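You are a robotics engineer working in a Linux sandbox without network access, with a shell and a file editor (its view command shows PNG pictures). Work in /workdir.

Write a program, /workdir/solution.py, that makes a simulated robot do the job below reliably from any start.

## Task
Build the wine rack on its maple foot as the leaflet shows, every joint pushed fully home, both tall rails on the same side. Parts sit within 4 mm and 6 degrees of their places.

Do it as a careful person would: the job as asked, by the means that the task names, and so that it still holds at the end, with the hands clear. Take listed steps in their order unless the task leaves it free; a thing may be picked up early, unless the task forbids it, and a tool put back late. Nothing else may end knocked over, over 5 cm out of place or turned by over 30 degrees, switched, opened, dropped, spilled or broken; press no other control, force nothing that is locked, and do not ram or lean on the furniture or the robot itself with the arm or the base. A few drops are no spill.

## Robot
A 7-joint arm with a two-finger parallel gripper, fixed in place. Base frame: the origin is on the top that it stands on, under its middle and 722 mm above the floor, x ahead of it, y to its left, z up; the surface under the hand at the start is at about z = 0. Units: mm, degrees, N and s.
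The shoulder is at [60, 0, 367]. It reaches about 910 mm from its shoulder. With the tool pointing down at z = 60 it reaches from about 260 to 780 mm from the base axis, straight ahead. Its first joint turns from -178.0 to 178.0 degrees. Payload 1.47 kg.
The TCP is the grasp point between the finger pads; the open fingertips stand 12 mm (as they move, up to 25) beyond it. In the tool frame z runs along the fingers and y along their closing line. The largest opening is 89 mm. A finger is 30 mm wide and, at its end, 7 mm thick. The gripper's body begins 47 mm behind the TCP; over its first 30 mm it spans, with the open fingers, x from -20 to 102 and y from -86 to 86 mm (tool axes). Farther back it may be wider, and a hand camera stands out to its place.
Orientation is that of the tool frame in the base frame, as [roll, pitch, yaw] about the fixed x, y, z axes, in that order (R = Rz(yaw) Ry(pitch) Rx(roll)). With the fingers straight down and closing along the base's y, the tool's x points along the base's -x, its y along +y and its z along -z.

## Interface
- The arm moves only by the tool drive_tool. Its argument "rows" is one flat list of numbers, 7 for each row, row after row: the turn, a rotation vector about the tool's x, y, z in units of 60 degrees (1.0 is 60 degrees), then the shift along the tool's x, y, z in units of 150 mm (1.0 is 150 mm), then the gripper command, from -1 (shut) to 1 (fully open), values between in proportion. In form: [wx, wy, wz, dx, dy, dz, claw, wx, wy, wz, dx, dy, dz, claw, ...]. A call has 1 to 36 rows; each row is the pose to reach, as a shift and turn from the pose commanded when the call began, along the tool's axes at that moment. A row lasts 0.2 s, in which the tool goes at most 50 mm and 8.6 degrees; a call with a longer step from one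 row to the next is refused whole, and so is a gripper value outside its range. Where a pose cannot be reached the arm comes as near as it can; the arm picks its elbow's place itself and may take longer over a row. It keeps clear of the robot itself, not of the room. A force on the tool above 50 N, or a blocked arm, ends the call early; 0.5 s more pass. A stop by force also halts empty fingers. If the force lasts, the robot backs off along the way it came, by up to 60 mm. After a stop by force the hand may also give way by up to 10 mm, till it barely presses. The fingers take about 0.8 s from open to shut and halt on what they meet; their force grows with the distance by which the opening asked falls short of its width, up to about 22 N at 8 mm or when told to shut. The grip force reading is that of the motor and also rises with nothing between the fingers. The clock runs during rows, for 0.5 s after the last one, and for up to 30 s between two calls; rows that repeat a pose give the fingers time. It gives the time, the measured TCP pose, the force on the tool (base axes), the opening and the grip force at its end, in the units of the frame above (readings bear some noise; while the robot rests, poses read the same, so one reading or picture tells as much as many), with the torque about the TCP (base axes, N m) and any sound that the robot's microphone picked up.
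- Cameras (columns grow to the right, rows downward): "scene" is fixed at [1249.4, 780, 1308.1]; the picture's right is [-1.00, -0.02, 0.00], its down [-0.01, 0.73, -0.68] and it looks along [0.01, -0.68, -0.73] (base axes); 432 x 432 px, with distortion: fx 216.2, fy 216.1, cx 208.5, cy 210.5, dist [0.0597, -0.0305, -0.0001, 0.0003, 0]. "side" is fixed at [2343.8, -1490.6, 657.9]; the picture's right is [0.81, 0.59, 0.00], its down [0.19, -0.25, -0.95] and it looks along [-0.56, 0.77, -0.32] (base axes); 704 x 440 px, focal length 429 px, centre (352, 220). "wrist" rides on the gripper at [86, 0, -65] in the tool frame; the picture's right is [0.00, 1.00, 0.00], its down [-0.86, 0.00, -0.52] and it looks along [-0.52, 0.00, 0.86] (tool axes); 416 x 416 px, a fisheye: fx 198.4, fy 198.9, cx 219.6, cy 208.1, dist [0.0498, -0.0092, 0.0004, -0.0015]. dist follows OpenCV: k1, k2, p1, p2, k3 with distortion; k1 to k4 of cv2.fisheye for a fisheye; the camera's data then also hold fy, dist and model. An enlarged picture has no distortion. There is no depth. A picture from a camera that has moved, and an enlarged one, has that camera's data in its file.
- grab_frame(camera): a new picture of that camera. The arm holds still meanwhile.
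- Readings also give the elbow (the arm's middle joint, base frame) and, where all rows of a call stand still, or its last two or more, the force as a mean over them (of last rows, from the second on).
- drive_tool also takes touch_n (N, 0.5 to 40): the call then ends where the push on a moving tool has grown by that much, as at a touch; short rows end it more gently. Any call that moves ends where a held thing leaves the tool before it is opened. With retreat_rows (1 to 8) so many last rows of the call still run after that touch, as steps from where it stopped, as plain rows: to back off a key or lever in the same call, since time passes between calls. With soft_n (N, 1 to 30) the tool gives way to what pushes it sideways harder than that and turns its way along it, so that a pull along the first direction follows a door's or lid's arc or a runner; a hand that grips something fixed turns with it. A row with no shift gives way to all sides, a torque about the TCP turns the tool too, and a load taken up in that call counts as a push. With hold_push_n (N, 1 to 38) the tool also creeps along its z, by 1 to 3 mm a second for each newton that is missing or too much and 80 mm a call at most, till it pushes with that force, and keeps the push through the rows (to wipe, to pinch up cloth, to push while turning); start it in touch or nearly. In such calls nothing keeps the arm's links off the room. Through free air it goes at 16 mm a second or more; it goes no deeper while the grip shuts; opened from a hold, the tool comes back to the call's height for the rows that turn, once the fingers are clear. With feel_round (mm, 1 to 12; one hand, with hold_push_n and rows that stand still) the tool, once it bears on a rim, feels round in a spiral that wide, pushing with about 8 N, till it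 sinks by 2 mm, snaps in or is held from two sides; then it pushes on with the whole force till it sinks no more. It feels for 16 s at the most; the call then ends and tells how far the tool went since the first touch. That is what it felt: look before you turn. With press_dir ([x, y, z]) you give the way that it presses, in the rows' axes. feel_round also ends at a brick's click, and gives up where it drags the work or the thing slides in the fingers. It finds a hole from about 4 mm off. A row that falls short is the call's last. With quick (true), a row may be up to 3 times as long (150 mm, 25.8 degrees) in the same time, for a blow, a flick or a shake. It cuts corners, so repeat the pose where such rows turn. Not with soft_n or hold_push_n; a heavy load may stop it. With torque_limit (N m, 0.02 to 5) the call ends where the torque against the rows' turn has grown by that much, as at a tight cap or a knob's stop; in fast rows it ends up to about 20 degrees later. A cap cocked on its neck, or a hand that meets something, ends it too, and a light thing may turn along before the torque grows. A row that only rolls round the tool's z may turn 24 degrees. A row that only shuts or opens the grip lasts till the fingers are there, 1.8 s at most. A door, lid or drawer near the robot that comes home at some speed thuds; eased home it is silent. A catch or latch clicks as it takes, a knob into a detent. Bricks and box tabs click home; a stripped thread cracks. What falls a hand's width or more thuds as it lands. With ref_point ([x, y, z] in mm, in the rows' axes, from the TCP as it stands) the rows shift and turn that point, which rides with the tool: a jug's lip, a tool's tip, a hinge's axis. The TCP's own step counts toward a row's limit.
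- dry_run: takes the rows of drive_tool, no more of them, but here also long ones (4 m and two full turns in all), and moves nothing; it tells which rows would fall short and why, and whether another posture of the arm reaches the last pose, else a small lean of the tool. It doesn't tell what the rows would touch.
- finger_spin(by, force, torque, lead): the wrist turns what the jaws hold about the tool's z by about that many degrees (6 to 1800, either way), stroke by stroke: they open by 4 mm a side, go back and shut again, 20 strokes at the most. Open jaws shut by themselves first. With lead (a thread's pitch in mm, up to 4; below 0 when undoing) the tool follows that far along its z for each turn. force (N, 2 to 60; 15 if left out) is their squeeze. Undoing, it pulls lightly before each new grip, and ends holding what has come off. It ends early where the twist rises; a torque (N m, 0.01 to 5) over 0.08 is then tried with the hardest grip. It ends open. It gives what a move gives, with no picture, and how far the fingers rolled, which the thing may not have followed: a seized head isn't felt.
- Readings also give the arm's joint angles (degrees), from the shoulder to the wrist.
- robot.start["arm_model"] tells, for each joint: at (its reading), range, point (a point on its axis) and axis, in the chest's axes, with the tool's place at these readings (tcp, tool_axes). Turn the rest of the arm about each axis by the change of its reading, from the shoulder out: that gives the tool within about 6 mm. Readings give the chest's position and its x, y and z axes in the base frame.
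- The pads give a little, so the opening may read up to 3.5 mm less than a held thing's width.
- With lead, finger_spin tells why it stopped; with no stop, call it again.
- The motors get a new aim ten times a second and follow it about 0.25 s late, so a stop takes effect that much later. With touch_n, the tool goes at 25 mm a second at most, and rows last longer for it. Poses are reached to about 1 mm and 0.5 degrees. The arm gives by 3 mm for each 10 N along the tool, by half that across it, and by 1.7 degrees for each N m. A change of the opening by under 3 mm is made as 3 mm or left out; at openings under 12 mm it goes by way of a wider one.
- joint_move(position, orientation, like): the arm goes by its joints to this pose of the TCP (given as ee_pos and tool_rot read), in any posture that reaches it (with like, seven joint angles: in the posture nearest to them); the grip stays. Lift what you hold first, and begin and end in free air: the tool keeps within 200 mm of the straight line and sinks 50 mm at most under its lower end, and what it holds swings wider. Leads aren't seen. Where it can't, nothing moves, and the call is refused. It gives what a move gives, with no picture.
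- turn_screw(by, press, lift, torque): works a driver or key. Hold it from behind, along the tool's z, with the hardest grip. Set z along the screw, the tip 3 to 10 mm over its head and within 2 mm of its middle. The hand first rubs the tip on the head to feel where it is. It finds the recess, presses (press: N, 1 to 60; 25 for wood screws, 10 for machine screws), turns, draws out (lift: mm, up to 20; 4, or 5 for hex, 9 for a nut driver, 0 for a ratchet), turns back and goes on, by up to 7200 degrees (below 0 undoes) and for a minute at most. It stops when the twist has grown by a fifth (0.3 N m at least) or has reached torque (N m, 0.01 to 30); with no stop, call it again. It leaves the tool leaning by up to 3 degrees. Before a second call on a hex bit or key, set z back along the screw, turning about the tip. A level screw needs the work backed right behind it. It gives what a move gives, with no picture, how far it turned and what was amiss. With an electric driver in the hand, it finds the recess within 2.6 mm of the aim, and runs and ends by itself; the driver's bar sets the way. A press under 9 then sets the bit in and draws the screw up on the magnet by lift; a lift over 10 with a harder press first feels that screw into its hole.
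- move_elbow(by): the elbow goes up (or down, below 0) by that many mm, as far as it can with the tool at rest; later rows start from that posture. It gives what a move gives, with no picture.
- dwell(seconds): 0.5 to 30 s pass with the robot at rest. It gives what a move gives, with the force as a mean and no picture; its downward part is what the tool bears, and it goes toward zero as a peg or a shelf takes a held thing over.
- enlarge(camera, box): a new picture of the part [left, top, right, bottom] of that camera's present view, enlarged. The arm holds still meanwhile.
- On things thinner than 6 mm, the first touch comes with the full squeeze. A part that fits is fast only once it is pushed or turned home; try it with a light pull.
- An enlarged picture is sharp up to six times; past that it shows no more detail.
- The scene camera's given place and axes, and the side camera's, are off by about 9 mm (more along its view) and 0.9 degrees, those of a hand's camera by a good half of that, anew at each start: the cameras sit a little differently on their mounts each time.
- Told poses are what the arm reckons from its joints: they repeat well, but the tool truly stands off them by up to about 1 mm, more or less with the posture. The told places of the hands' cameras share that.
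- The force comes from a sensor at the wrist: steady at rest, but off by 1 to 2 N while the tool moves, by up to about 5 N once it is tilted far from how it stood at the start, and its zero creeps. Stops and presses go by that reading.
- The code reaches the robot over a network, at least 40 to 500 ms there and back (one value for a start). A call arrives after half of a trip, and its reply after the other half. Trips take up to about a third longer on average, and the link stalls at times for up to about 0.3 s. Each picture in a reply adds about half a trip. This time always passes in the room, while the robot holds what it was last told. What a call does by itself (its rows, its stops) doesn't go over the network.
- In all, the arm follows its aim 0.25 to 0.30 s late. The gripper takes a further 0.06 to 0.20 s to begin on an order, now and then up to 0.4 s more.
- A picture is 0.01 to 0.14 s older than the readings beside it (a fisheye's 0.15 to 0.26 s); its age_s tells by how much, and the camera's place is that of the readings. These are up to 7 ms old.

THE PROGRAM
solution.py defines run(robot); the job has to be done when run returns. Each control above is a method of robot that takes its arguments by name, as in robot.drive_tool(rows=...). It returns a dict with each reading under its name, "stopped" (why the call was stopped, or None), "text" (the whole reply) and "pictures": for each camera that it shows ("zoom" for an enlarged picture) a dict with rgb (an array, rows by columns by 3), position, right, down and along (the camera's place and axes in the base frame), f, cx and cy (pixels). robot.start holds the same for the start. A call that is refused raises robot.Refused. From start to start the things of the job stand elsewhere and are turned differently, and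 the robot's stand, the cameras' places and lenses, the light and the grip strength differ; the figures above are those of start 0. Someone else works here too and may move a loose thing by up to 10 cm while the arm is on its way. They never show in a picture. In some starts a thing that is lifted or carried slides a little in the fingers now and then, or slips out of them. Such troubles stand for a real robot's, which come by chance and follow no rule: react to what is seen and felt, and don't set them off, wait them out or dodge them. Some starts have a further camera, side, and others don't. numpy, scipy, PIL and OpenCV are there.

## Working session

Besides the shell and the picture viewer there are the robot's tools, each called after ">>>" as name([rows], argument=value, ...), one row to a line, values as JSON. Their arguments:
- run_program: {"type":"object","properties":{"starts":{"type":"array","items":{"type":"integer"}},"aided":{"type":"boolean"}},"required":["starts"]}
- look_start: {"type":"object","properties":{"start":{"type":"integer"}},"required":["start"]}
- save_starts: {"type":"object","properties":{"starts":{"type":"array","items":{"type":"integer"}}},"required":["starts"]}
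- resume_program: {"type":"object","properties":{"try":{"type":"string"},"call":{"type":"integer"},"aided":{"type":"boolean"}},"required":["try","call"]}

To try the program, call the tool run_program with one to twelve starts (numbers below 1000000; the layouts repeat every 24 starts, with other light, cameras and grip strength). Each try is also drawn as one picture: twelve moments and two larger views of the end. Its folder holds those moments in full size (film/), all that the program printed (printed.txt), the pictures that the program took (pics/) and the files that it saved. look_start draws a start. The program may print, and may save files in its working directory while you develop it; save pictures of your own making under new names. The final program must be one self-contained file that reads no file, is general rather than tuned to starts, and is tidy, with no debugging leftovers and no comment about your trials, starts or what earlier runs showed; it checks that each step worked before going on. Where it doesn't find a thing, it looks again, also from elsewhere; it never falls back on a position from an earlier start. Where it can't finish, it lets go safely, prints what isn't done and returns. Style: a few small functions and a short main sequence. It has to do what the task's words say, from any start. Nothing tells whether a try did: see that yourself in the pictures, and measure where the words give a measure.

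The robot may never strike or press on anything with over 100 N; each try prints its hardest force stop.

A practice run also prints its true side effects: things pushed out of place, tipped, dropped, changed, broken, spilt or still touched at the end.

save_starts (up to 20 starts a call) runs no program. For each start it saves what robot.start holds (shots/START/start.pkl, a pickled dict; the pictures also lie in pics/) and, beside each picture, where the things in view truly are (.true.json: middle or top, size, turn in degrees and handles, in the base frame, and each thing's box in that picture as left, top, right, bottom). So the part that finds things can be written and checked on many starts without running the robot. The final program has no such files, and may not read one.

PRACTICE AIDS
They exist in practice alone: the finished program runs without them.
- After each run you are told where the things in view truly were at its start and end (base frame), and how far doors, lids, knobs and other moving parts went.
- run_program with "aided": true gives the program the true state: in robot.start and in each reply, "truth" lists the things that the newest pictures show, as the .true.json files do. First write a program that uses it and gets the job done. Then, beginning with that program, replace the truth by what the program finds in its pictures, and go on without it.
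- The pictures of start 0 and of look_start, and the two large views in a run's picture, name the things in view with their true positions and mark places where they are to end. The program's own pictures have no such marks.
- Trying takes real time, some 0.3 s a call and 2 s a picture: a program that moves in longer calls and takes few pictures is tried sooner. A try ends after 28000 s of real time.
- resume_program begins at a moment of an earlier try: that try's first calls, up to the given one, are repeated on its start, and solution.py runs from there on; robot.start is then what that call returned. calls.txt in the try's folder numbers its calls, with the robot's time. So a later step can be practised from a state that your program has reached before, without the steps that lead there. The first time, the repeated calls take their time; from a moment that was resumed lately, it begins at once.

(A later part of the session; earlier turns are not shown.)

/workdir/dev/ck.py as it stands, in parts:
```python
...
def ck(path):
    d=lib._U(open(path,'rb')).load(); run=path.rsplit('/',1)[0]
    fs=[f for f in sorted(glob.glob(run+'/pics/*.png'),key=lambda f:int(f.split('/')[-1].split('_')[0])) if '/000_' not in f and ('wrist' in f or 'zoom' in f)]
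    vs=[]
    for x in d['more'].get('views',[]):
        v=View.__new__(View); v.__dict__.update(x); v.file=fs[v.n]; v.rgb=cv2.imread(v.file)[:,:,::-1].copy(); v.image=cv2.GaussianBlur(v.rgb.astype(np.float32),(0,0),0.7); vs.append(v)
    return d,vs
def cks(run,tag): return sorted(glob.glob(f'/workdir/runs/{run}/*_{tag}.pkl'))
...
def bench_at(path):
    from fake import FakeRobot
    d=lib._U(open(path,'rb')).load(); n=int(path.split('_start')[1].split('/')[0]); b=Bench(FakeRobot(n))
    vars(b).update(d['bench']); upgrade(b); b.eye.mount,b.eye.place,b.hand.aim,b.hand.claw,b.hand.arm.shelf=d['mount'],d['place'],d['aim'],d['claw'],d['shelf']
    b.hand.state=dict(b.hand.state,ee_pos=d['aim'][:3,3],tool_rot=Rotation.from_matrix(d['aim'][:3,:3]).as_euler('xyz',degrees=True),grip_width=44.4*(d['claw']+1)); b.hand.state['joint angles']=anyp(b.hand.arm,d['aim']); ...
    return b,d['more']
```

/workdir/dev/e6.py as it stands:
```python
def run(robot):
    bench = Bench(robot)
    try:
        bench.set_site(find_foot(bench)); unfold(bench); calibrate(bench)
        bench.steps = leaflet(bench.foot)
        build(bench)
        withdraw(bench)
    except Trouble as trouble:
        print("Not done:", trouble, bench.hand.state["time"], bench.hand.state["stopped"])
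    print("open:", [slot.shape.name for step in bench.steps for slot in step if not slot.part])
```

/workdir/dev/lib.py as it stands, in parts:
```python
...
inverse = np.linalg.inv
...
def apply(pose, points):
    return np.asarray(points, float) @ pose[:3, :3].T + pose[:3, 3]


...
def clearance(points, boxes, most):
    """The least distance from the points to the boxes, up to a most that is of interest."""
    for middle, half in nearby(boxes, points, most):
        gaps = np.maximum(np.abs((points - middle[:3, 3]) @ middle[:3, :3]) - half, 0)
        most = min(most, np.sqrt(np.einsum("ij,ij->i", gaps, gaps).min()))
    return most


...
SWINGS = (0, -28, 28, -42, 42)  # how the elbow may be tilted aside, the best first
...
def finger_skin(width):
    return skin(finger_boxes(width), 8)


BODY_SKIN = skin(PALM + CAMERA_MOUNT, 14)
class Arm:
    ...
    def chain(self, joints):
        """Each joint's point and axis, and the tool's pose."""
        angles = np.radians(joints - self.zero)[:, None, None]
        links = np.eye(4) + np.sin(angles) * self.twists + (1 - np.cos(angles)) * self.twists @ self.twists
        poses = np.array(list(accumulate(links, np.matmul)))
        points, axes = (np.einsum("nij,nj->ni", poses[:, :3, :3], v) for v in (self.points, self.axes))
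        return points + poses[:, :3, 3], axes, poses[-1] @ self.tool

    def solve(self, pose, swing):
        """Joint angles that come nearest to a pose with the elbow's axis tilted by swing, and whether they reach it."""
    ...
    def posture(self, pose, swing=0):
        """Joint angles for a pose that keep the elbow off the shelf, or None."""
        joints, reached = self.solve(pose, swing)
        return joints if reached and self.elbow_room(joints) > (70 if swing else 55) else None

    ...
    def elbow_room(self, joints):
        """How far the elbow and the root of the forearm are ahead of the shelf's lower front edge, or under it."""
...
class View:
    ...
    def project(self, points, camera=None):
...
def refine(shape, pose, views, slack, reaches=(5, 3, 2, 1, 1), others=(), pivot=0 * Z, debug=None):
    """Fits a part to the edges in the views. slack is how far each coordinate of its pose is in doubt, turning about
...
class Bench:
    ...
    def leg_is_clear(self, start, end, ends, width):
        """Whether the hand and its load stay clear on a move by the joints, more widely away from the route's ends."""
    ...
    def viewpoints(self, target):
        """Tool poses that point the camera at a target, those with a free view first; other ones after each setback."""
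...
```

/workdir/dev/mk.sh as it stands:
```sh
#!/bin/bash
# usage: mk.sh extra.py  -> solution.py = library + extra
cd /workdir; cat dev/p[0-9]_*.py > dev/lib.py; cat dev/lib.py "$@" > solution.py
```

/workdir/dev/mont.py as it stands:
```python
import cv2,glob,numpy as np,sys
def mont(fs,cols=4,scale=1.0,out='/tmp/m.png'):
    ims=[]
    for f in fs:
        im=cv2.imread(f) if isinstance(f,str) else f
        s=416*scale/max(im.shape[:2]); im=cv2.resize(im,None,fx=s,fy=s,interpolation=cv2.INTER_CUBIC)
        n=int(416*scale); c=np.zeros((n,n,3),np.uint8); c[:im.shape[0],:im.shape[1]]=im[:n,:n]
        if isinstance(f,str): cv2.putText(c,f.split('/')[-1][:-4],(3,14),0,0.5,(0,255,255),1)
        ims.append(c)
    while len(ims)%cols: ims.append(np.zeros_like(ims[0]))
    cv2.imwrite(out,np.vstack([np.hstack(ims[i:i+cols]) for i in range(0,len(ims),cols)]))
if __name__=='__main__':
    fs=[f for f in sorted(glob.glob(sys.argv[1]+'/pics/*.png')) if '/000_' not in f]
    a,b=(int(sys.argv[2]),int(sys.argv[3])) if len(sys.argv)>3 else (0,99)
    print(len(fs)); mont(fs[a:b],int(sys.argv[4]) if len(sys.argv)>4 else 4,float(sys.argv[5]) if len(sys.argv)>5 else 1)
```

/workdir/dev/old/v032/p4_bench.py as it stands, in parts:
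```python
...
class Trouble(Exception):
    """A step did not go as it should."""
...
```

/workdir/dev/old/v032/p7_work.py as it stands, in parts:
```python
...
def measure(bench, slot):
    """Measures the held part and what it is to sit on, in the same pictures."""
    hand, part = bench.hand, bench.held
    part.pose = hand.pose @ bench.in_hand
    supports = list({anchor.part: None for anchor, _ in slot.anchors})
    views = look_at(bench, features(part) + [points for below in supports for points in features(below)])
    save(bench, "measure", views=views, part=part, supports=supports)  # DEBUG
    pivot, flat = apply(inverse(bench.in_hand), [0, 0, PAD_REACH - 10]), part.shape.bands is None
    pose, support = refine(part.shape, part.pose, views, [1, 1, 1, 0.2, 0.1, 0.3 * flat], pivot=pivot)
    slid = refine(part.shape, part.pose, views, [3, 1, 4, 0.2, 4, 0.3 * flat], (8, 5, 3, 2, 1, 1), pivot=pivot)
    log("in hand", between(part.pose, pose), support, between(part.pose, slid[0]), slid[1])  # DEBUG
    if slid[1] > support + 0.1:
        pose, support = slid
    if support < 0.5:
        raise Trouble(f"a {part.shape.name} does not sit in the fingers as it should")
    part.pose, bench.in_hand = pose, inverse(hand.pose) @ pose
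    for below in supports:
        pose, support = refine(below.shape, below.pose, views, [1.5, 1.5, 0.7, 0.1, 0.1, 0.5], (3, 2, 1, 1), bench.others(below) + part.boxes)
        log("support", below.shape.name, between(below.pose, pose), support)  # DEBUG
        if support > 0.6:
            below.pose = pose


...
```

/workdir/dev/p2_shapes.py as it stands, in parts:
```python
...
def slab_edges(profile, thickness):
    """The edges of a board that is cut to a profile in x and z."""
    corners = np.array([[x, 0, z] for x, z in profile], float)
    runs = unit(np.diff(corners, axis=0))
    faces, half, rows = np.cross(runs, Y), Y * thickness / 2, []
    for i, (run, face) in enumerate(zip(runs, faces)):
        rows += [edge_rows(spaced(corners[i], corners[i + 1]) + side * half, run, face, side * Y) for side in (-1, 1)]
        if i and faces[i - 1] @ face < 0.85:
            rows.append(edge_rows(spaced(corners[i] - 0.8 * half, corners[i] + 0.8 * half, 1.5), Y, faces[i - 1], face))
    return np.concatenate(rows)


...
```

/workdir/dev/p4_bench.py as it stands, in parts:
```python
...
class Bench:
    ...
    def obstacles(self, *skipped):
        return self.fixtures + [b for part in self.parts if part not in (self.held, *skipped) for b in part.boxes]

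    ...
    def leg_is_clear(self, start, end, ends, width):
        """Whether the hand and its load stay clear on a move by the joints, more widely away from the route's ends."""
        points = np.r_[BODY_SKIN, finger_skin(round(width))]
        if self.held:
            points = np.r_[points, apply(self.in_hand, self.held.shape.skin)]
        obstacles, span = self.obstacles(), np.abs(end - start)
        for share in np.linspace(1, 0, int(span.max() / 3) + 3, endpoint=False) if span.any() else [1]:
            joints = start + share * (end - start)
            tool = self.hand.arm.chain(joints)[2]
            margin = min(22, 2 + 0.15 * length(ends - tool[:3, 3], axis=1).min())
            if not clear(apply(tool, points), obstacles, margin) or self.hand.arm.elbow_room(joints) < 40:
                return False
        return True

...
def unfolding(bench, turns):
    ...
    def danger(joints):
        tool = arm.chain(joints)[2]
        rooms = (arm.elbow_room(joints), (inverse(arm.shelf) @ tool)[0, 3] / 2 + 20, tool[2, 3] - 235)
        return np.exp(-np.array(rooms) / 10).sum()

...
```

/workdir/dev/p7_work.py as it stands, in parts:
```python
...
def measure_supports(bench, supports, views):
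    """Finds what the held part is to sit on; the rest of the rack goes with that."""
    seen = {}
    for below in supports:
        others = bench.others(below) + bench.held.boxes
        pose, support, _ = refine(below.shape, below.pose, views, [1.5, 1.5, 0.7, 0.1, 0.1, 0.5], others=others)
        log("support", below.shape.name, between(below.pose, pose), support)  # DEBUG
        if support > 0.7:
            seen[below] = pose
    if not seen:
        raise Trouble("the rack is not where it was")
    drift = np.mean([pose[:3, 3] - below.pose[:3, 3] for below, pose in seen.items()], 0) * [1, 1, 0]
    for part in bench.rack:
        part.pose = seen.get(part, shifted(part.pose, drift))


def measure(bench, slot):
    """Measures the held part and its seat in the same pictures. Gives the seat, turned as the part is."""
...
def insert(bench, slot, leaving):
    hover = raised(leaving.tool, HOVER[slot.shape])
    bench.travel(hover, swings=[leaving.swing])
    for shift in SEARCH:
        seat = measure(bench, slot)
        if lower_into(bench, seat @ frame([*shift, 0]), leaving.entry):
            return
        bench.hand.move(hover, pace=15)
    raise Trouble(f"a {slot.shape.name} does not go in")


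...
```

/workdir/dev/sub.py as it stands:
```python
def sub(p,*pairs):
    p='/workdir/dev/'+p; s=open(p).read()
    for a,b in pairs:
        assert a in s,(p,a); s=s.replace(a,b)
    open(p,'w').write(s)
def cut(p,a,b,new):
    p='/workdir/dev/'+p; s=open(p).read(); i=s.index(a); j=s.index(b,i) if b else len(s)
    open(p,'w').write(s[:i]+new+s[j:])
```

>>> run_program(starts=[3,4,6,9,11,14])

```text
start 3: the program ran to its end; ended at 943 s after 567 calls; force stops 0; side effects: none; picture: runs/060_start3/film.png
truly, at the start (base frame, mm): tall notched rail middle [679.0, -148.0, 45.0], turned -135.0 degrees; low scalloped rail middle [718.0, -188.0, 35.0], turned -135.0 degrees; notched maple runner middle [588.0, 147.0, 25.0], turned -145.0 degrees; tall notched rail middle [758.0, -228.0, 45.0], turned -135.0 degrees; low scalloped rail middle [798.0, -267.0, 35.0], turned -135.0 degrees; notched maple runner middle [366.0, 164.0, 25.0], turned 135.0 degrees; turned walnut post middle [355.0, 324.0, 89.0], turned 135.0 degrees; red finial middle [474.0, 184.0, 27.0], turned 138.0 degrees; turned walnut post middle [305.0, 274.0, 89.0], turned 135.0 degrees; red finial middle [376.0, 369.0, 27.0], turned 160.0 degrees; turned walnut post middle [256.0, 225.0, 89.0], turned 135.0 degrees; red finial middle [269.0, 53.0, 27.0], turned 178.0 degrees; turned walnut post middle [206.0, 175.0, 89.0], turned 135.0 degrees; red finial middle [259.0, 155.0, 27.0], turned -8.0 degrees; maple rack foot middle [520.0, -32.0, 25.0], turned 135.0 degrees; wine rack parts board middle [541.0, -11.0, 15.0], turned 135.0 degrees
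truly, at the end (base frame, mm): tall notched rail middle [561.0, 11.0, 45.0], turned 135.0 degrees; low scalloped rail middle [476.0, -74.0, 35.0], turned 135.0 degrees; notched maple runner middle [611.0, -123.0, 146.0], turned -45.0 degrees; tall notched rail middle [561.0, 11.0, 166.0], turned -45.0 degrees; low scalloped rail middle [477.0, -73.0, 156.0], turned -45.0 degrees; notched maple runner middle [427.0, 61.0, 146.0], turned 135.0 degrees; turned walnut post middle [677.0, -57.0, 97.0], turned 90.0 degrees; red finial middle [677.0, -57.0, 174.0], turned 68.0 degrees; turned walnut post middle [493.0, 127.0, 97.0], turned 105.0 degrees; red finial middle [493.0, 127.0, 174.0], turned 142.0 degrees; turned walnut post middle [546.0, -189.0, 97.0], turned 76.0 degrees; red finial middle [546.0, -188.0, 174.0], turned 164.0 degrees; turned walnut post middle [362.0, -5.0, 97.0], turned 90.0 degrees; red finial middle [361.0, -5.0, 174.0], turned -11.0 degrees; maple rack foot middle [519.0, -31.0, 25.0], turned 135.0 degrees; wine rack parts board middle [541.0, -10.0, 15.0], turned 135.0 degrees
Trying again: the arm was stopped on its way
Trying again: the rack is not where it was
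Trying again: the rack is not where it was
Trying again: the arm was stopped on its way
open: []

start 4: the program ran to its end; ended at 738 s after 432 calls; force stops 0; side effects: none; picture: runs/060_start4/film.png
truly, at the start (base frame, mm): tall notched rail middle [375.0, -585.0, 45.0], turned 180.0 degrees; low scalloped rail middle [375.0, -641.0, 35.0], turned 180.0 degrees; notched maple runner middle [375.0, -200.0, 25.0], turned 90.0 degrees; tall notched rail middle [375.0, -697.0, 45.0], turned 180.0 degrees; low scalloped rail middle [375.0, -753.0, 35.0], turned 180.0 degrees; notched maple runner middle [375.0, -143.0, 25.0], turned 90.0 degrees; turned walnut post middle [480.0, -22.0, 89.0], turned 90.0 degrees; red finial middle [496.0, -352.0, 27.0], turned -47.0 degrees; turned walnut post middle [410.0, -22.0, 89.0], turned 90.0 degrees; red finial middle [547.0, -11.0, 15.0], turned 22.0 degrees; turned walnut post middle [340.0, -22.0, 89.0], turned 90.0 degrees; red finial middle [518.0, -171.0, 27.0], turned -25.0 degrees; turned walnut post middle [270.0, -22.0, 89.0], turned 90.0 degrees; red finial middle [220.0, -142.0, 27.0], turned 41.0 degrees
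truly, at the end (base frame, mm): tall notched rail middle [405.0, -390.0, 45.0], turned 90.0 degrees; low scalloped rail middle [284.0, -390.0, 35.0], turned 90.0 degrees; notched maple runner middle [345.0, -520.0, 146.0], turned 90.0 degrees; tall notched rail middle [405.0, -390.0, 166.0], turned -90.0 degrees; low scalloped rail middle [285.0, -390.0, 156.0], turned -90.0 degrees; notched maple runner middle [345.0, -260.0, 146.0], turned 90.0 degrees; turned walnut post middle [438.0, -520.0, 97.0], turned 31.0 degrees; red finial middle [438.0, -520.0, 174.0], turned -16.0 degrees; turned walnut post middle [438.0, -260.0, 97.0], turned 60.0 degrees; red finial middle [252.0, -520.0, 174.0], turned 17.0 degrees; turned walnut post middle [252.0, -520.0, 97.0], turned 15.0 degrees; red finial middle [438.0, -260.0, 174.0], turned -29.0 degrees; turned walnut post middle [252.0, -260.0, 97.0], turned 31.0 degrees; red finial middle [252.0, -259.0, 174.0], turned 58.0 degrees; maple rack foot middle [345.0, -390.0, 25.0], turned 90.0 degrees; wine rack parts board middle [375.0, -390.0, 15.0], turned 90.0 degrees
Trying again: a runner is not where it was
open: []

start 6: the program ran to its end; ended at 616 s after 445 calls; force stops 0; side effects: none; picture: runs/060_start6/film.png
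truly, at the start (base frame, mm): tall notched rail middle [679.0, -148.0, 45.0], turned -135.0 degrees; low scalloped rail middle [718.0, -188.0, 35.0], turned -135.0 degrees; notched maple runner middle [406.0, 124.0, 25.0], turned 135.0 degrees; tall notched rail middle [758.0, -228.0, 45.0], turned -135.0 degrees; low scalloped rail middle [798.0, -267.0, 35.0], turned -135.0 degrees; notched maple runner middle [366.0, 164.0, 25.0], turned 135.0 degrees; turned walnut post middle [355.0, 324.0, 89.0], turned 135.0 degrees; red finial middle [439.0, 291.0, 27.0], turned 23.0 degrees; turned walnut post middle [305.0, 274.0, 89.0], turned 135.0 degrees; red finial middle [601.0, 86.0, 27.0], turned 148.0 degrees; turned walnut post middle [256.0, 225.0, 89.0], turned 135.0 degrees; red finial middle [246.0, 130.0, 27.0], turned -134.0 degrees; turned walnut post middle [206.0, 175.0, 89.0], turned 135.0 degrees; red finial middle [521.0, 168.0, 27.0], turned -113.0 degrees; maple rack foot middle [520.0, -32.0, 25.0], turned 135.0 degrees; wine rack parts board middle [541.0, -11.0, 15.0], turned 135.0 degrees
truly, at the end (base frame, mm): tall notched rail middle [562.0, 12.0, 45.0], turned 135.0 degrees; low scalloped rail middle [477.0, -73.0, 35.0], turned 135.0 degrees; notched maple runner middle [612.0, -122.0, 146.0], turned 135.0 degrees; tall notched rail middle [562.0, 12.0, 166.0], turned -45.0 degrees; low scalloped rail middle [477.0, -73.0, 156.0], turned -45.0 degrees; notched maple runner middle [428.0, 62.0, 146.0], turned 135.0 degrees; turned walnut post middle [677.0, -57.0, 97.0], turned 90.0 degrees; red finial middle [546.0, -188.0, 174.0], turned 11.0 degrees; turned walnut post middle [494.0, 128.0, 97.0], turned 105.0 degrees; red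 finial middle [677.0, -56.0, 174.0], turned 160.0 degrees; turned walnut post middle [546.0, -188.0, 97.0], turned 76.0 degrees; red finial middle [362.0, -4.0, 174.0], turned -130.0 degrees; turned walnut post middle [362.0, -4.0, 97.0], turned 90.0 degrees; red finial middle [494.0, 128.0, 174.0], turned -98.0 degrees; maple rack foot middle [519.0, -30.0, 25.0], turned 135.0 degrees; wine rack parts board middle [541.0, -10.0, 15.0], turned 135.0 degrees
Trying again: the rack is not where it was
open: []

start 9: the program ran to its end; ended at 578 s after 417 calls; force stops 0; side effects: none; picture: runs/060_start9/film.png
truly, at the start (base frame, mm): tall notched rail middle [375.0, -585.0, 45.0], turned 180.0 degrees; low scalloped rail middle [375.0, -641.0, 35.0], turned -180.0 degrees; notched maple runner middle [375.0, -200.0, 25.0], turned 90.0 degrees; tall notched rail middle [375.0, -697.0, 45.0], turned 180.0 degrees; low scalloped rail middle [375.0, -753.0, 35.0], turned -180.0 degrees; notched maple runner middle [352.0, -155.0, 25.0], turned 90.0 degrees; turned walnut post middle [480.0, -22.0, 89.0], turned 90.0 degrees; red finial middle [505.0, -246.0, 27.0], turned 166.0 degrees; turned walnut post middle [410.0, -22.0, 89.0], turned 90.0 degrees; red finial middle [221.0, -102.0, 27.0], turned 53.0 degrees; turned walnut post middle [340.0, -22.0, 89.0], turned 90.0 degrees; red finial middle [498.0, -159.0, 27.0], turned -89.0 degrees; turned walnut post middle [270.0, -22.0, 89.0], turned 90.0 degrees; red finial middle [207.0, 20.0, 15.0], turned 100.0 degrees; wine rack leaflet middle [90.0, -453.0, 133.0], turned 91.0 degrees; maple rack foot middle [345.0, -390.0, 25.0], turned 90.0 degrees
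truly, at the end (base frame, mm): tall notched rail middle [404.0, -390.0, 45.0], turned 89.0 degrees; low scalloped rail middle [284.0, -389.0, 35.0], turned 89.0 degrees; notched maple runner middle [342.0, -519.0, 146.0], turned 89.0 degrees; tall notched rail middle [403.0, -390.0, 166.0], turned -91.0 degrees; low scalloped rail middle [283.0, -389.0, 156.0], turned -91.0 degrees; notched maple runner middle [345.0, -259.0, 146.0], turned 89.0 degrees; turned walnut post middle [435.0, -520.0, 97.0], turned 40.0 degrees; red finial middle [435.0, -520.0, 174.0], turned -163.0 degrees; turned walnut post middle [438.0, -261.0, 97.0], turned 59.0 degrees; red finial middle [249.0, -519.0, 174.0], turned 44.0 degrees; turned walnut post middle [249.0, -518.0, 97.0], turned 31.0 degrees; turned walnut post middle [252.0, -258.0, 97.0], turned 30.0 degrees; red finial middle [252.0, -258.0, 174.0], turned 78.0 degrees; maple rack foot middle [343.0, -389.0, 25.0], turned 89.0 degrees; wine rack parts board middle [375.0, -390.0, 15.0], turned 90.0 degrees; wine rack leaflet middle [90.0, -453.0, 133.0], turned 91.0 degrees
open: []

start 11: the program ran to its end; ended at 632 s after 450 calls; force stops 0; side effects: none; picture: runs/060_start11/film.png
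truly, at the start (base frame, mm): tall notched rail middle [679.0, -148.0, 45.0], turned -135.0 degrees; low scalloped rail middle [718.0, -188.0, 35.0], turned -135.0 degrees; notched maple runner middle [406.0, 124.0, 25.0], turned 135.0 degrees; tall notched rail middle [758.0, -228.0, 45.0], turned -135.0 degrees; low scalloped rail middle [798.0, -267.0, 35.0], turned -135.0 degrees; notched maple runner middle [366.0, 164.0, 25.0], turned 135.0 degrees; turned walnut post middle [355.0, 324.0, 89.0], turned 135.0 degrees; red finial middle [559.0, 134.0, 27.0], turned 135.0 degrees; turned walnut post middle [305.0, 274.0, 89.0], turned 135.0 degrees; red finial middle [407.0, 340.0, 27.0], turned 78.0 degrees; turned walnut post middle [256.0, 225.0, 89.0], turned 135.0 degrees; red finial middle [535.0, 214.0, 27.0], turned 37.0 degrees; turned walnut post middle [206.0, 175.0, 89.0], turned 135.0 degrees; red finial middle [224.0, 83.0, 27.0], turned 100.0 degrees; wine rack parts board middle [541.0, -11.0, 15.0], turned 135.0 degrees
truly, at the end (base frame, mm): tall notched rail middle [562.0, 11.0, 45.0], turned 135.0 degrees; low scalloped rail middle [477.0, -74.0, 35.0], turned 135.0 degrees; notched maple runner middle [612.0, -124.0, 146.0], turned 135.0 degrees; tall notched rail middle [562.0, 10.0, 166.0], turned -45.0 degrees; low scalloped rail middle [477.0, -74.0, 156.0], turned -45.0 degrees; notched maple runner middle [428.0, 60.0, 146.0], turned 135.0 degrees; turned walnut post middle [677.0, -58.0, 97.0], turned 91.0 degrees; red finial middle [677.0, -57.0, 174.0], turned 160.0 degrees; turned walnut post middle [493.0, 126.0, 97.0], turned 104.0 degrees; red finial middle [546.0, -189.0, 174.0], turned 63.0 degrees; turned walnut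 post middle [546.0, -189.0, 97.0], turned 76.0 degrees; red finial middle [493.0, 126.0, 174.0], turned 41.0 degrees; turned walnut post middle [362.0, -6.0, 97.0], turned 90.0 degrees; red finial middle [362.0, -6.0, 174.0], turned 88.0 degrees; maple rack foot middle [519.0, -32.0, 25.0], turned 135.0 degrees; wine rack parts board middle [541.0, -10.0, 15.0], turned 135.0 degrees
Trying again: a runner is not where it was
Not done: there is no clear way 632.3 None
open: []

start 14: the program ran to its end; ended at 631 s after 438 calls; force stops 0; side effects: none; picture: runs/060_start14/film.png
truly, at the start (base frame, mm): tall notched rail middle [375.0, -585.0, 45.0], turned 180.0 degrees; low scalloped rail middle [375.0, -641.0, 35.0], turned -180.0 degrees; notched maple runner middle [375.0, -200.0, 25.0], turned 90.0 degrees; tall notched rail middle [375.0, -697.0, 45.0], turned 180.0 degrees; low scalloped rail middle [375.0, -753.0, 35.0], turned -180.0 degrees; notched maple runner middle [375.0, -143.0, 25.0], turned 90.0 degrees; turned walnut post middle [480.0, -22.0, 89.0], turned 90.0 degrees; red finial middle [549.0, -238.0, 15.0], turned -154.0 degrees; turned walnut post middle [410.0, -22.0, 89.0], turned 90.0 degrees; red finial middle [549.0, -352.0, 15.0], turned -15.0 degrees; turned walnut post middle [340.0, -22.0, 89.0], turned 90.0 degrees; red finial middle [508.0, -284.0, 27.0], turned -108.0 degrees; turned walnut post middle [270.0, -22.0, 89.0], turned 90.0 degrees; red finial middle [201.0, -234.0, 15.0], turned -66.0 degrees; maple rack foot middle [345.0, -390.0, 25.0], turned 90.0 degrees; wine rack parts board middle [375.0, -390.0, 15.0], turned 90.0 degrees
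truly, at the end (base frame, mm): tall notched rail middle [406.0, -389.0, 45.0], turned 90.0 degrees; low scalloped rail middle [286.0, -389.0, 35.0], turned 90.0 degrees; notched maple runner middle [346.0, -519.0, 146.0], turned 90.0 degrees; tall notched rail middle [406.0, -390.0, 166.0], turned -90.0 degrees; low scalloped rail middle [286.0, -390.0, 156.0], turned -90.0 degrees; notched maple runner middle [347.0, -260.0, 146.0], turned 90.0 degrees; turned walnut post middle [439.0, -520.0, 97.0], turned 30.0 degrees; red finial middle [253.0, -519.0, 174.0], turned 18.0 degrees; turned walnut post middle [440.0, -260.0, 97.0], turned 59.0 degrees; red finial middle [439.0, -519.0, 174.0], turned -32.0 degrees; turned walnut post middle [253.0, -519.0, 97.0], turned 14.0 degrees; red finial middle [440.0, -260.0, 174.0], turned -88.0 degrees; turned walnut post middle [254.0, -259.0, 97.0], turned 38.0 degrees; red finial middle [253.0, -259.0, 174.0], turned 55.0 degrees; maple rack foot middle [346.0, -389.0, 25.0], turned 90.0 degrees; wine rack parts board middle [375.0, -390.0, 15.0], turned 90.0 degrees
open: []
```

```bash
cd /workdir/dev; for s in 3 6; do echo "== $s"; grep -n -B7 -A3 "TROUBLE" ../runs/060_start$s/log.txt | grep -v "seen\|swarm\|fit \|lifted" | sed 's/  */ /g' | cut -c1-170; done; echo; tail -5 ../runs/060_start11/log.txt | cut -c1-200; grep -h "^verify\|^rack" ../runs/060_start9/log.txt | sed 's/  */ /g' | cut -c1-100 | tail -5
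```

```text
== 3
128-down 0.1 [-0.21 0.21 -0.27 0.2 0.06 0. ] [1.1 0.5 1.3] 12.0 stopped in row 1: 
129-pushed 0.1 [1.3 0.5 2. ]
130-verify [-0.08 0.31 0.4 0.07 -0.07 -0.04] 0.97 [0.9693251533742331, 0.8562091503267973, 0.7032258064516129]
131-===== finial [473.42 183.8 27.38] True [ -0.16 0.6 -31.15 -13.08 -17.05 -74.19] 40 55 0 40 55 0 492.7
132-inspect finial [-0.4 -0.63 -0.82 -0.04 0.05 -0. ] 0.96
133-gripped 23.5 27.9 [-0.3 -0.1 0. ]
135:TROUBLE the arm was stopped on its way 516.5 the held thing left the tool; the commanded pose is now the measured one
136-rack [-1.1 -0.24 -0. 0. -0. 0.03] 0.95
--
151-verify [ 0.1 -0.4 -0.03 -0.06 -0. 0. ] 0.95 [0.9538461538461539, 0.9538461538461539, 0.2153846153846154]
152-===== finial [376.07 369.72 27.43] True [ 0. 0. -27.5 0. 0. -45. ] 40 55 0 40 55 0 594.7
153-inspect finial [-1.13 -1.55 -1.01 -0.09 0.14 -0. ] 0.95
154-gripped 23.5 27.7 [0.3 0.3 0.7]
156-in hand [ 0.18 -0.04 -0.51 -0.01 0. 0. ] 0.95 [-0.08 -0.08 -2.56 -0.01 -8.55 -0. ] 0.96 23.5
157-support runner [-1.1 0.22 0.27 -0. 0. 0.04] 0.65
158:TROUBLE the rack is not where it was 613.8 None
159-set down [ 0.05 0.1 0.21 -0.11 -0. 0.15] [0.6 0. 0.4]
160-rack [-1.22 0.02 -0.03 0.04 -0.05 0.08] 0.93
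--
164-===== finial [426.98 232.83 26.92] True [ -0. 0. -27.5 0. -0. 0. ] 40 55 0 40 55 0 663.4
165-inspect finial [-0.64 0.7 -0.65 -0.04 0.08 -0. ] 0.95
166-gripped 23.5 27.7 [-0.1 0.2 -0.3]
168-in hand [-0.46 -0.35 0.35 -0.01 -0. -0. ] 0.97 [ 0.11 -0.41 -0.98 -0. -8.58 -0. ] 0.98 23.5
169-support runner [-1.1 0.04 0.15 -0. -0. 0. ] 0.65
170:TROUBLE the rack is not where it was 689.0 None
171-set down [-0.32 0.71 0.45 -0.21 -0.1 -0.06] [ 0.3 -0.1 0.6]
172-rack [-1.74 0.26 -0.03 0.04 -0.05 -0.05] 0.89
--
191-down -0.07 [ 0.39 0.23 -0.07 0.02 -0.1 0.06] [-0.3 -0.2 1.9] 23.5 stopped in row 1: 
192-pushed -0.47 [-0.1 -0.2 0.6]
193-verify [-0.04 0.54 -0.86 -0.08 -0.06 0. ] 0.91 [0.9148936170212766, 0.47761194029850745, 0.38235294117647056]
194-===== finial [259.35 155.13 27.75] True [ -0.3 0.3 -29.73 -3.93 -9.48 -44.88] 40 55 0 40 55 -42 818.5
195-inspect finial [-0.81 -1.09 -1.27 -0.1 0.08 -0. ] 0.95
196-gripped 23.5 27.8 [0.2 0.1 0. ]
198:TROUBLE the arm was stopped on its way 850.4 the held thing left the tool; the commanded pose is now the measured one
199-rack [-1.01 0.27 -0.03 0.04 -0.05 0.01] 0.93
== 6
149-verify [-0.38 -0.08 0.72 -0.02 -0.12 0. ] 0.94 [0.9428571428571428, 0.9428571428571428, 0.18055555555555555]
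150-===== finial [439.08 291.51 26.58] True [ -0. 0. -27.5 -0. 0. -45. ] 40 55 0 40 55 0 471.6
151-inspect finial [-0.94 -0.53 -0.38 -0.04 -0.01 0. ] 0.93
152-gripped 23.5 24.0 [0. 0. 0.4]
154-in hand [-0.55 0.28 -0.1 0. 0. 0. ] 0.93 [-1.26 0.28 -0.55 0. 0.91 0. ] 0.95 23.5
155-support runner [ 0.7 -0.57 -0.09 0. -0.01 0.27] 0.7
156:TROUBLE the rack is not where it was 491.7 None
157-set down [ 0.49 0.19 0.8 -0.1 -0.1 0.09] [0.1 0.1 0.2]
158-rack [-0.81 -0.02 0. -0. -0. 0.1 ] 0.89

in hand [-1.   -0.15  0.37 -0.    0.   -0.  ] 0.78 [-4.61  0.06  2.    0.   20.46 -0.  ] 0.94 23.1
support runner [-1.13  0.41 -0.08 -0.   -0.01 -0.1 ] 0.88
down -0.5 [ 0.1  -0.45  0.5  -0.19  0.14 -0.1 ] [ 0.7 -0.3  0.7] 23.1 stopped in row 1: 
pushed -0.7 [ 0.3 -0.2  0.4]
verify [-0.05  0.07 -0.64 -0.01  0.3   0.  ] 0.95 [0.9523809523809523, 0.9523809523809523, 0.25396825396825395]
verify [ 0.04 -0.09 0.05 0.05 0.15 -0.01] 0.94 [0.9403973509933775, 0.8129032258064516, 0.7454545454
verify [-0.33 -0.17 0.16 -0.03 0.17 0. ] 0.96 [0.9552238805970149, 0.9552238805970149, 0.55223880597
verify [-0.22 -0.27 0.03 -0.07 0.12 0. ] 0.94 [0.9384615384615385, 0.9375, 0.6]
verify [-0.73 0.14 1.14 -0.07 0.07 0. ] 0.88 [0.8769230769230769, 0.676923076923077, 0.5230769230769
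verify [ 0.29 0.55 -0.11 -0.06 -0.02 0. ] 0.95 [0.9523809523809523, 0.9523809523809523, 0.4375]
```

```bash
cd /workdir/dev; export OMP_NUM_THREADS=1 OPENBLAS_NUM_THREADS=1; cat > t33.py <<'EOF'
from ck import *
ims=[]
for run,t in (('060_start3',613),('060_start6',491)):
    f=min(cks(run,'measure'),key=lambda f:abs(float(f.split('/')[-1].split('_')[0])-t)); d,vs=ck(f); b,m=bench_at(f)
    below=m['supports'][0]; dbgd={}
    others=b.others(below)+b.held.boxes
    fit=refine(below.shape,below.pose,vs,[1.5,1.5,.7,.1,.1,.5],others=others,debug=dbgd); print(fit.support,len(dbgd['good']))
    i=0
    for v,pts,out,pix,nrm,sc,found in dbgd['matches']:
        k=2; im=cv2.resize(np.ascontiguousarray(v.rgb[:,:,::-1]),None,fx=k,fy=k,interpolation=cv2.INTER_CUBIC)
        for a,g in zip(v.project(apply(fit.pose,pts)),dbgd['good'][i:i+len(pts)]): cv2.circle(im,tuple(int(round(((x+.5)*k-.5)*16)) for x in a),24,(0,255,0) if g else (255,0,0),-1,shift=4)
        i+=len(pts); ims.append(im)
mont(ims,2,0.7,'/tmp/a.png')
b,m=bench_at(cks('060_start11','verify')[-1]); h=b.hand
print(h.aim[:3,3],h.joints, b.leg_is_clear(h.joints,h.joints,h.aim[None,:3,3],40))
for g in b.viewpoints(apply(b.site,[0,0,60])): print(g[:3,3].round(), [s for s in SWINGS if h.arm.posture(g,s) is not None])
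EOF
python -W ignore t33.py; tail -4 ../runs/060_start11/calls.txt
```

```text
0.6483516483516484 88
0.7 137
[354.11  -7.96 242.2 ] [ -1.71 -12.    -0.   160.62   0.27  55.11 -16.76] False
[451. -26. 326.] []
[468. -76. 326.] [-42, 42]
[475.  20. 326.] [-42, 42]
[ 514. -100.  326.] [-28, -42, 42]
[525.  36. 326.] [0, -28, -42, 42]
[524. -31. 335.] [-28, -42, 42]
[522. -28. 335.] [-28, -42, 42]
[523. -35. 335.] [-28, -42, 42]
[519. -27. 335.] [-28, -42, 42]
[520. -36. 335.] [-28, -42, 42]
[596. -36. 324.] [0, -28, 28, -42, 42]
[570. -89. 324.] [0, -28, -42, 42]
[524.  45. 324.] [0, -28, 28, -42, 42]
[ 515. -108.  324.] [-28, -42, 42]
[ 614. -139.  293.] [0, -28, 28, -42, 42]
[577.  19. 324.] [0, -28, 28, -42, 42]
[663. -41. 293.] []
[627.  63. 293.] [0, -28, 28, -42, 42]
[529. 112. 293.] [0, -28, 28, -42, 42]
[ 510. -175.  293.] [0, -28, -42, 42]
447 630.1 s drive_tool
448 631.1 s dwell
449 631.2 s enlarge
450 632.3 s dwell
```

View /tmp/a.png

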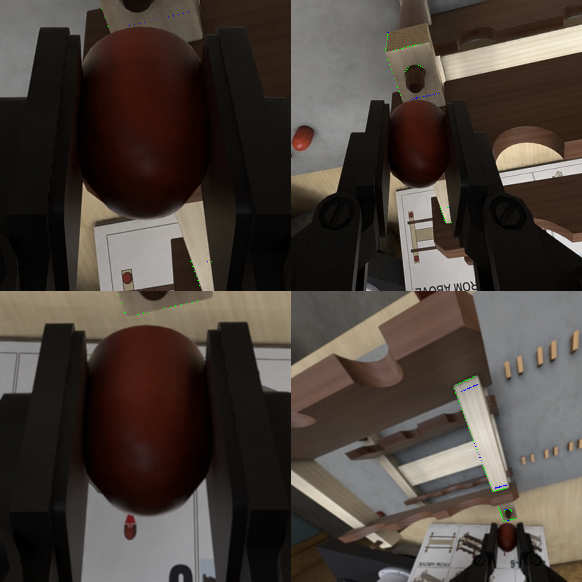

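```bash
cd /workdir/dev; export OMP_NUM_THREADS=1 OPENBLAS_NUM_THREADS=1; python - <<'EOF'
from sub import *
sub('p2_shapes.py',('if i and faces[i - 1] @ face < 0.85:','if i and faces[i - 1] @ run < -0.5:'))
sub('p7_work.py',('''        if support > 0.7:
            seen''','''        if support > 0.6:
            seen'''))
EOF
./mk.sh dev/e6.py; grep "=====" ../runs/060_start11/log.txt | tail -1; cat > t34.py <<'EOF'
from ck import *
b,m=bench_at(cks('060_start11','verify')[-1]); h=b.hand
print(Rotation.from_matrix(h.aim[:3,:3]).as_euler('xyz',degrees=True), h.aim[:3,2])
for s in SWINGS:
    j,ok=h.arm.solve(h.aim,s); print(s,j,ok,h.arm.elbow_room(j))
pts=apply(h.aim,np.r_[BODY_SKIN,finger_skin(40)])
print([ (p.shape.name,round(clearance(pts,p.boxes,50))) for p in b.parts],[round(clearance(pts,[x],50)) for x in b.fixtures])
EOF
python -W ignore t34.py
```

```text
===== finial [223.61  83.05  27.38] True [ -0.54   0.31 -31.15  -5.24 -19.54 -29.69] 40 55 0 30 55 -28 583.5
[-179.91   -0.46   14.9 ] [ 0.01  0.   -1.  ]
0 [ -1.71 -12.    -0.   160.62   0.27  55.11 -16.76] False 35.41134007829669
-28 [ 127.94   43.92 -120.    157.06   37.64   60.54  -47.34] False 0
28 [-131.42   43.92  120.    157.13  -37.23   60.27   13.91] False 76.67786391837944
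-42 [ 115.88   55.22 -120.    154.91   48.98   70.07  -56.43] False 0
42 [-119.4    55.19  120.    154.99  -48.64   69.71   23.04] False 110.39929713077083
[('foot', 50), ('post', 50), ('post', 50), ('tall rail', 50), ('low rail', 50), ('post', 50), ('post', 50), ('finial', 31), ('finial', 50), ('finial', 50), ('finial', 50), ('low rail', 40), ('runner', 50), ('tall rail', 50), ('runner', 50)] [50, 50, 50, 50, 50, 50, 50, 50, 50, 50, 50, 50, 50, 50, 50, 50]
```

```bash
cd /workdir/dev; python - <<'EOF'
from sub import *
sub('p4_bench.py',('''        obstacles, span = self.obstacles(), np.abs(end - start)
''','''        obstacles, span, arm = self.obstacles(), np.abs(end - start), self.hand.arm
        elbow_margin = min(40, arm.elbow_room(self.hand.joints) - 3)
'''),('''            tool = self.hand.arm.chain(joints)[2]
            margin''','''            tool = arm.chain(joints)[2]
            margin'''),('or self.hand.arm.elbow_room(joints) < 40:','or arm.elbow_room(joints) < elbow_margin:'))
sub('p7_work.py',('''        seat = measure(bench, slot)
        if lower_into''','''        seat = measure(bench, slot)
        if (seat @ inverse(bench.in_hand))[:3, 2] @ leaving.tool[:3, 2] < 0.99:
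            raise Trouble(f"a {slot.shape.name} has turned in the fingers")
        if lower_into'''))
EOF
./mk.sh dev/e6.py
```

```text
(no output)
```

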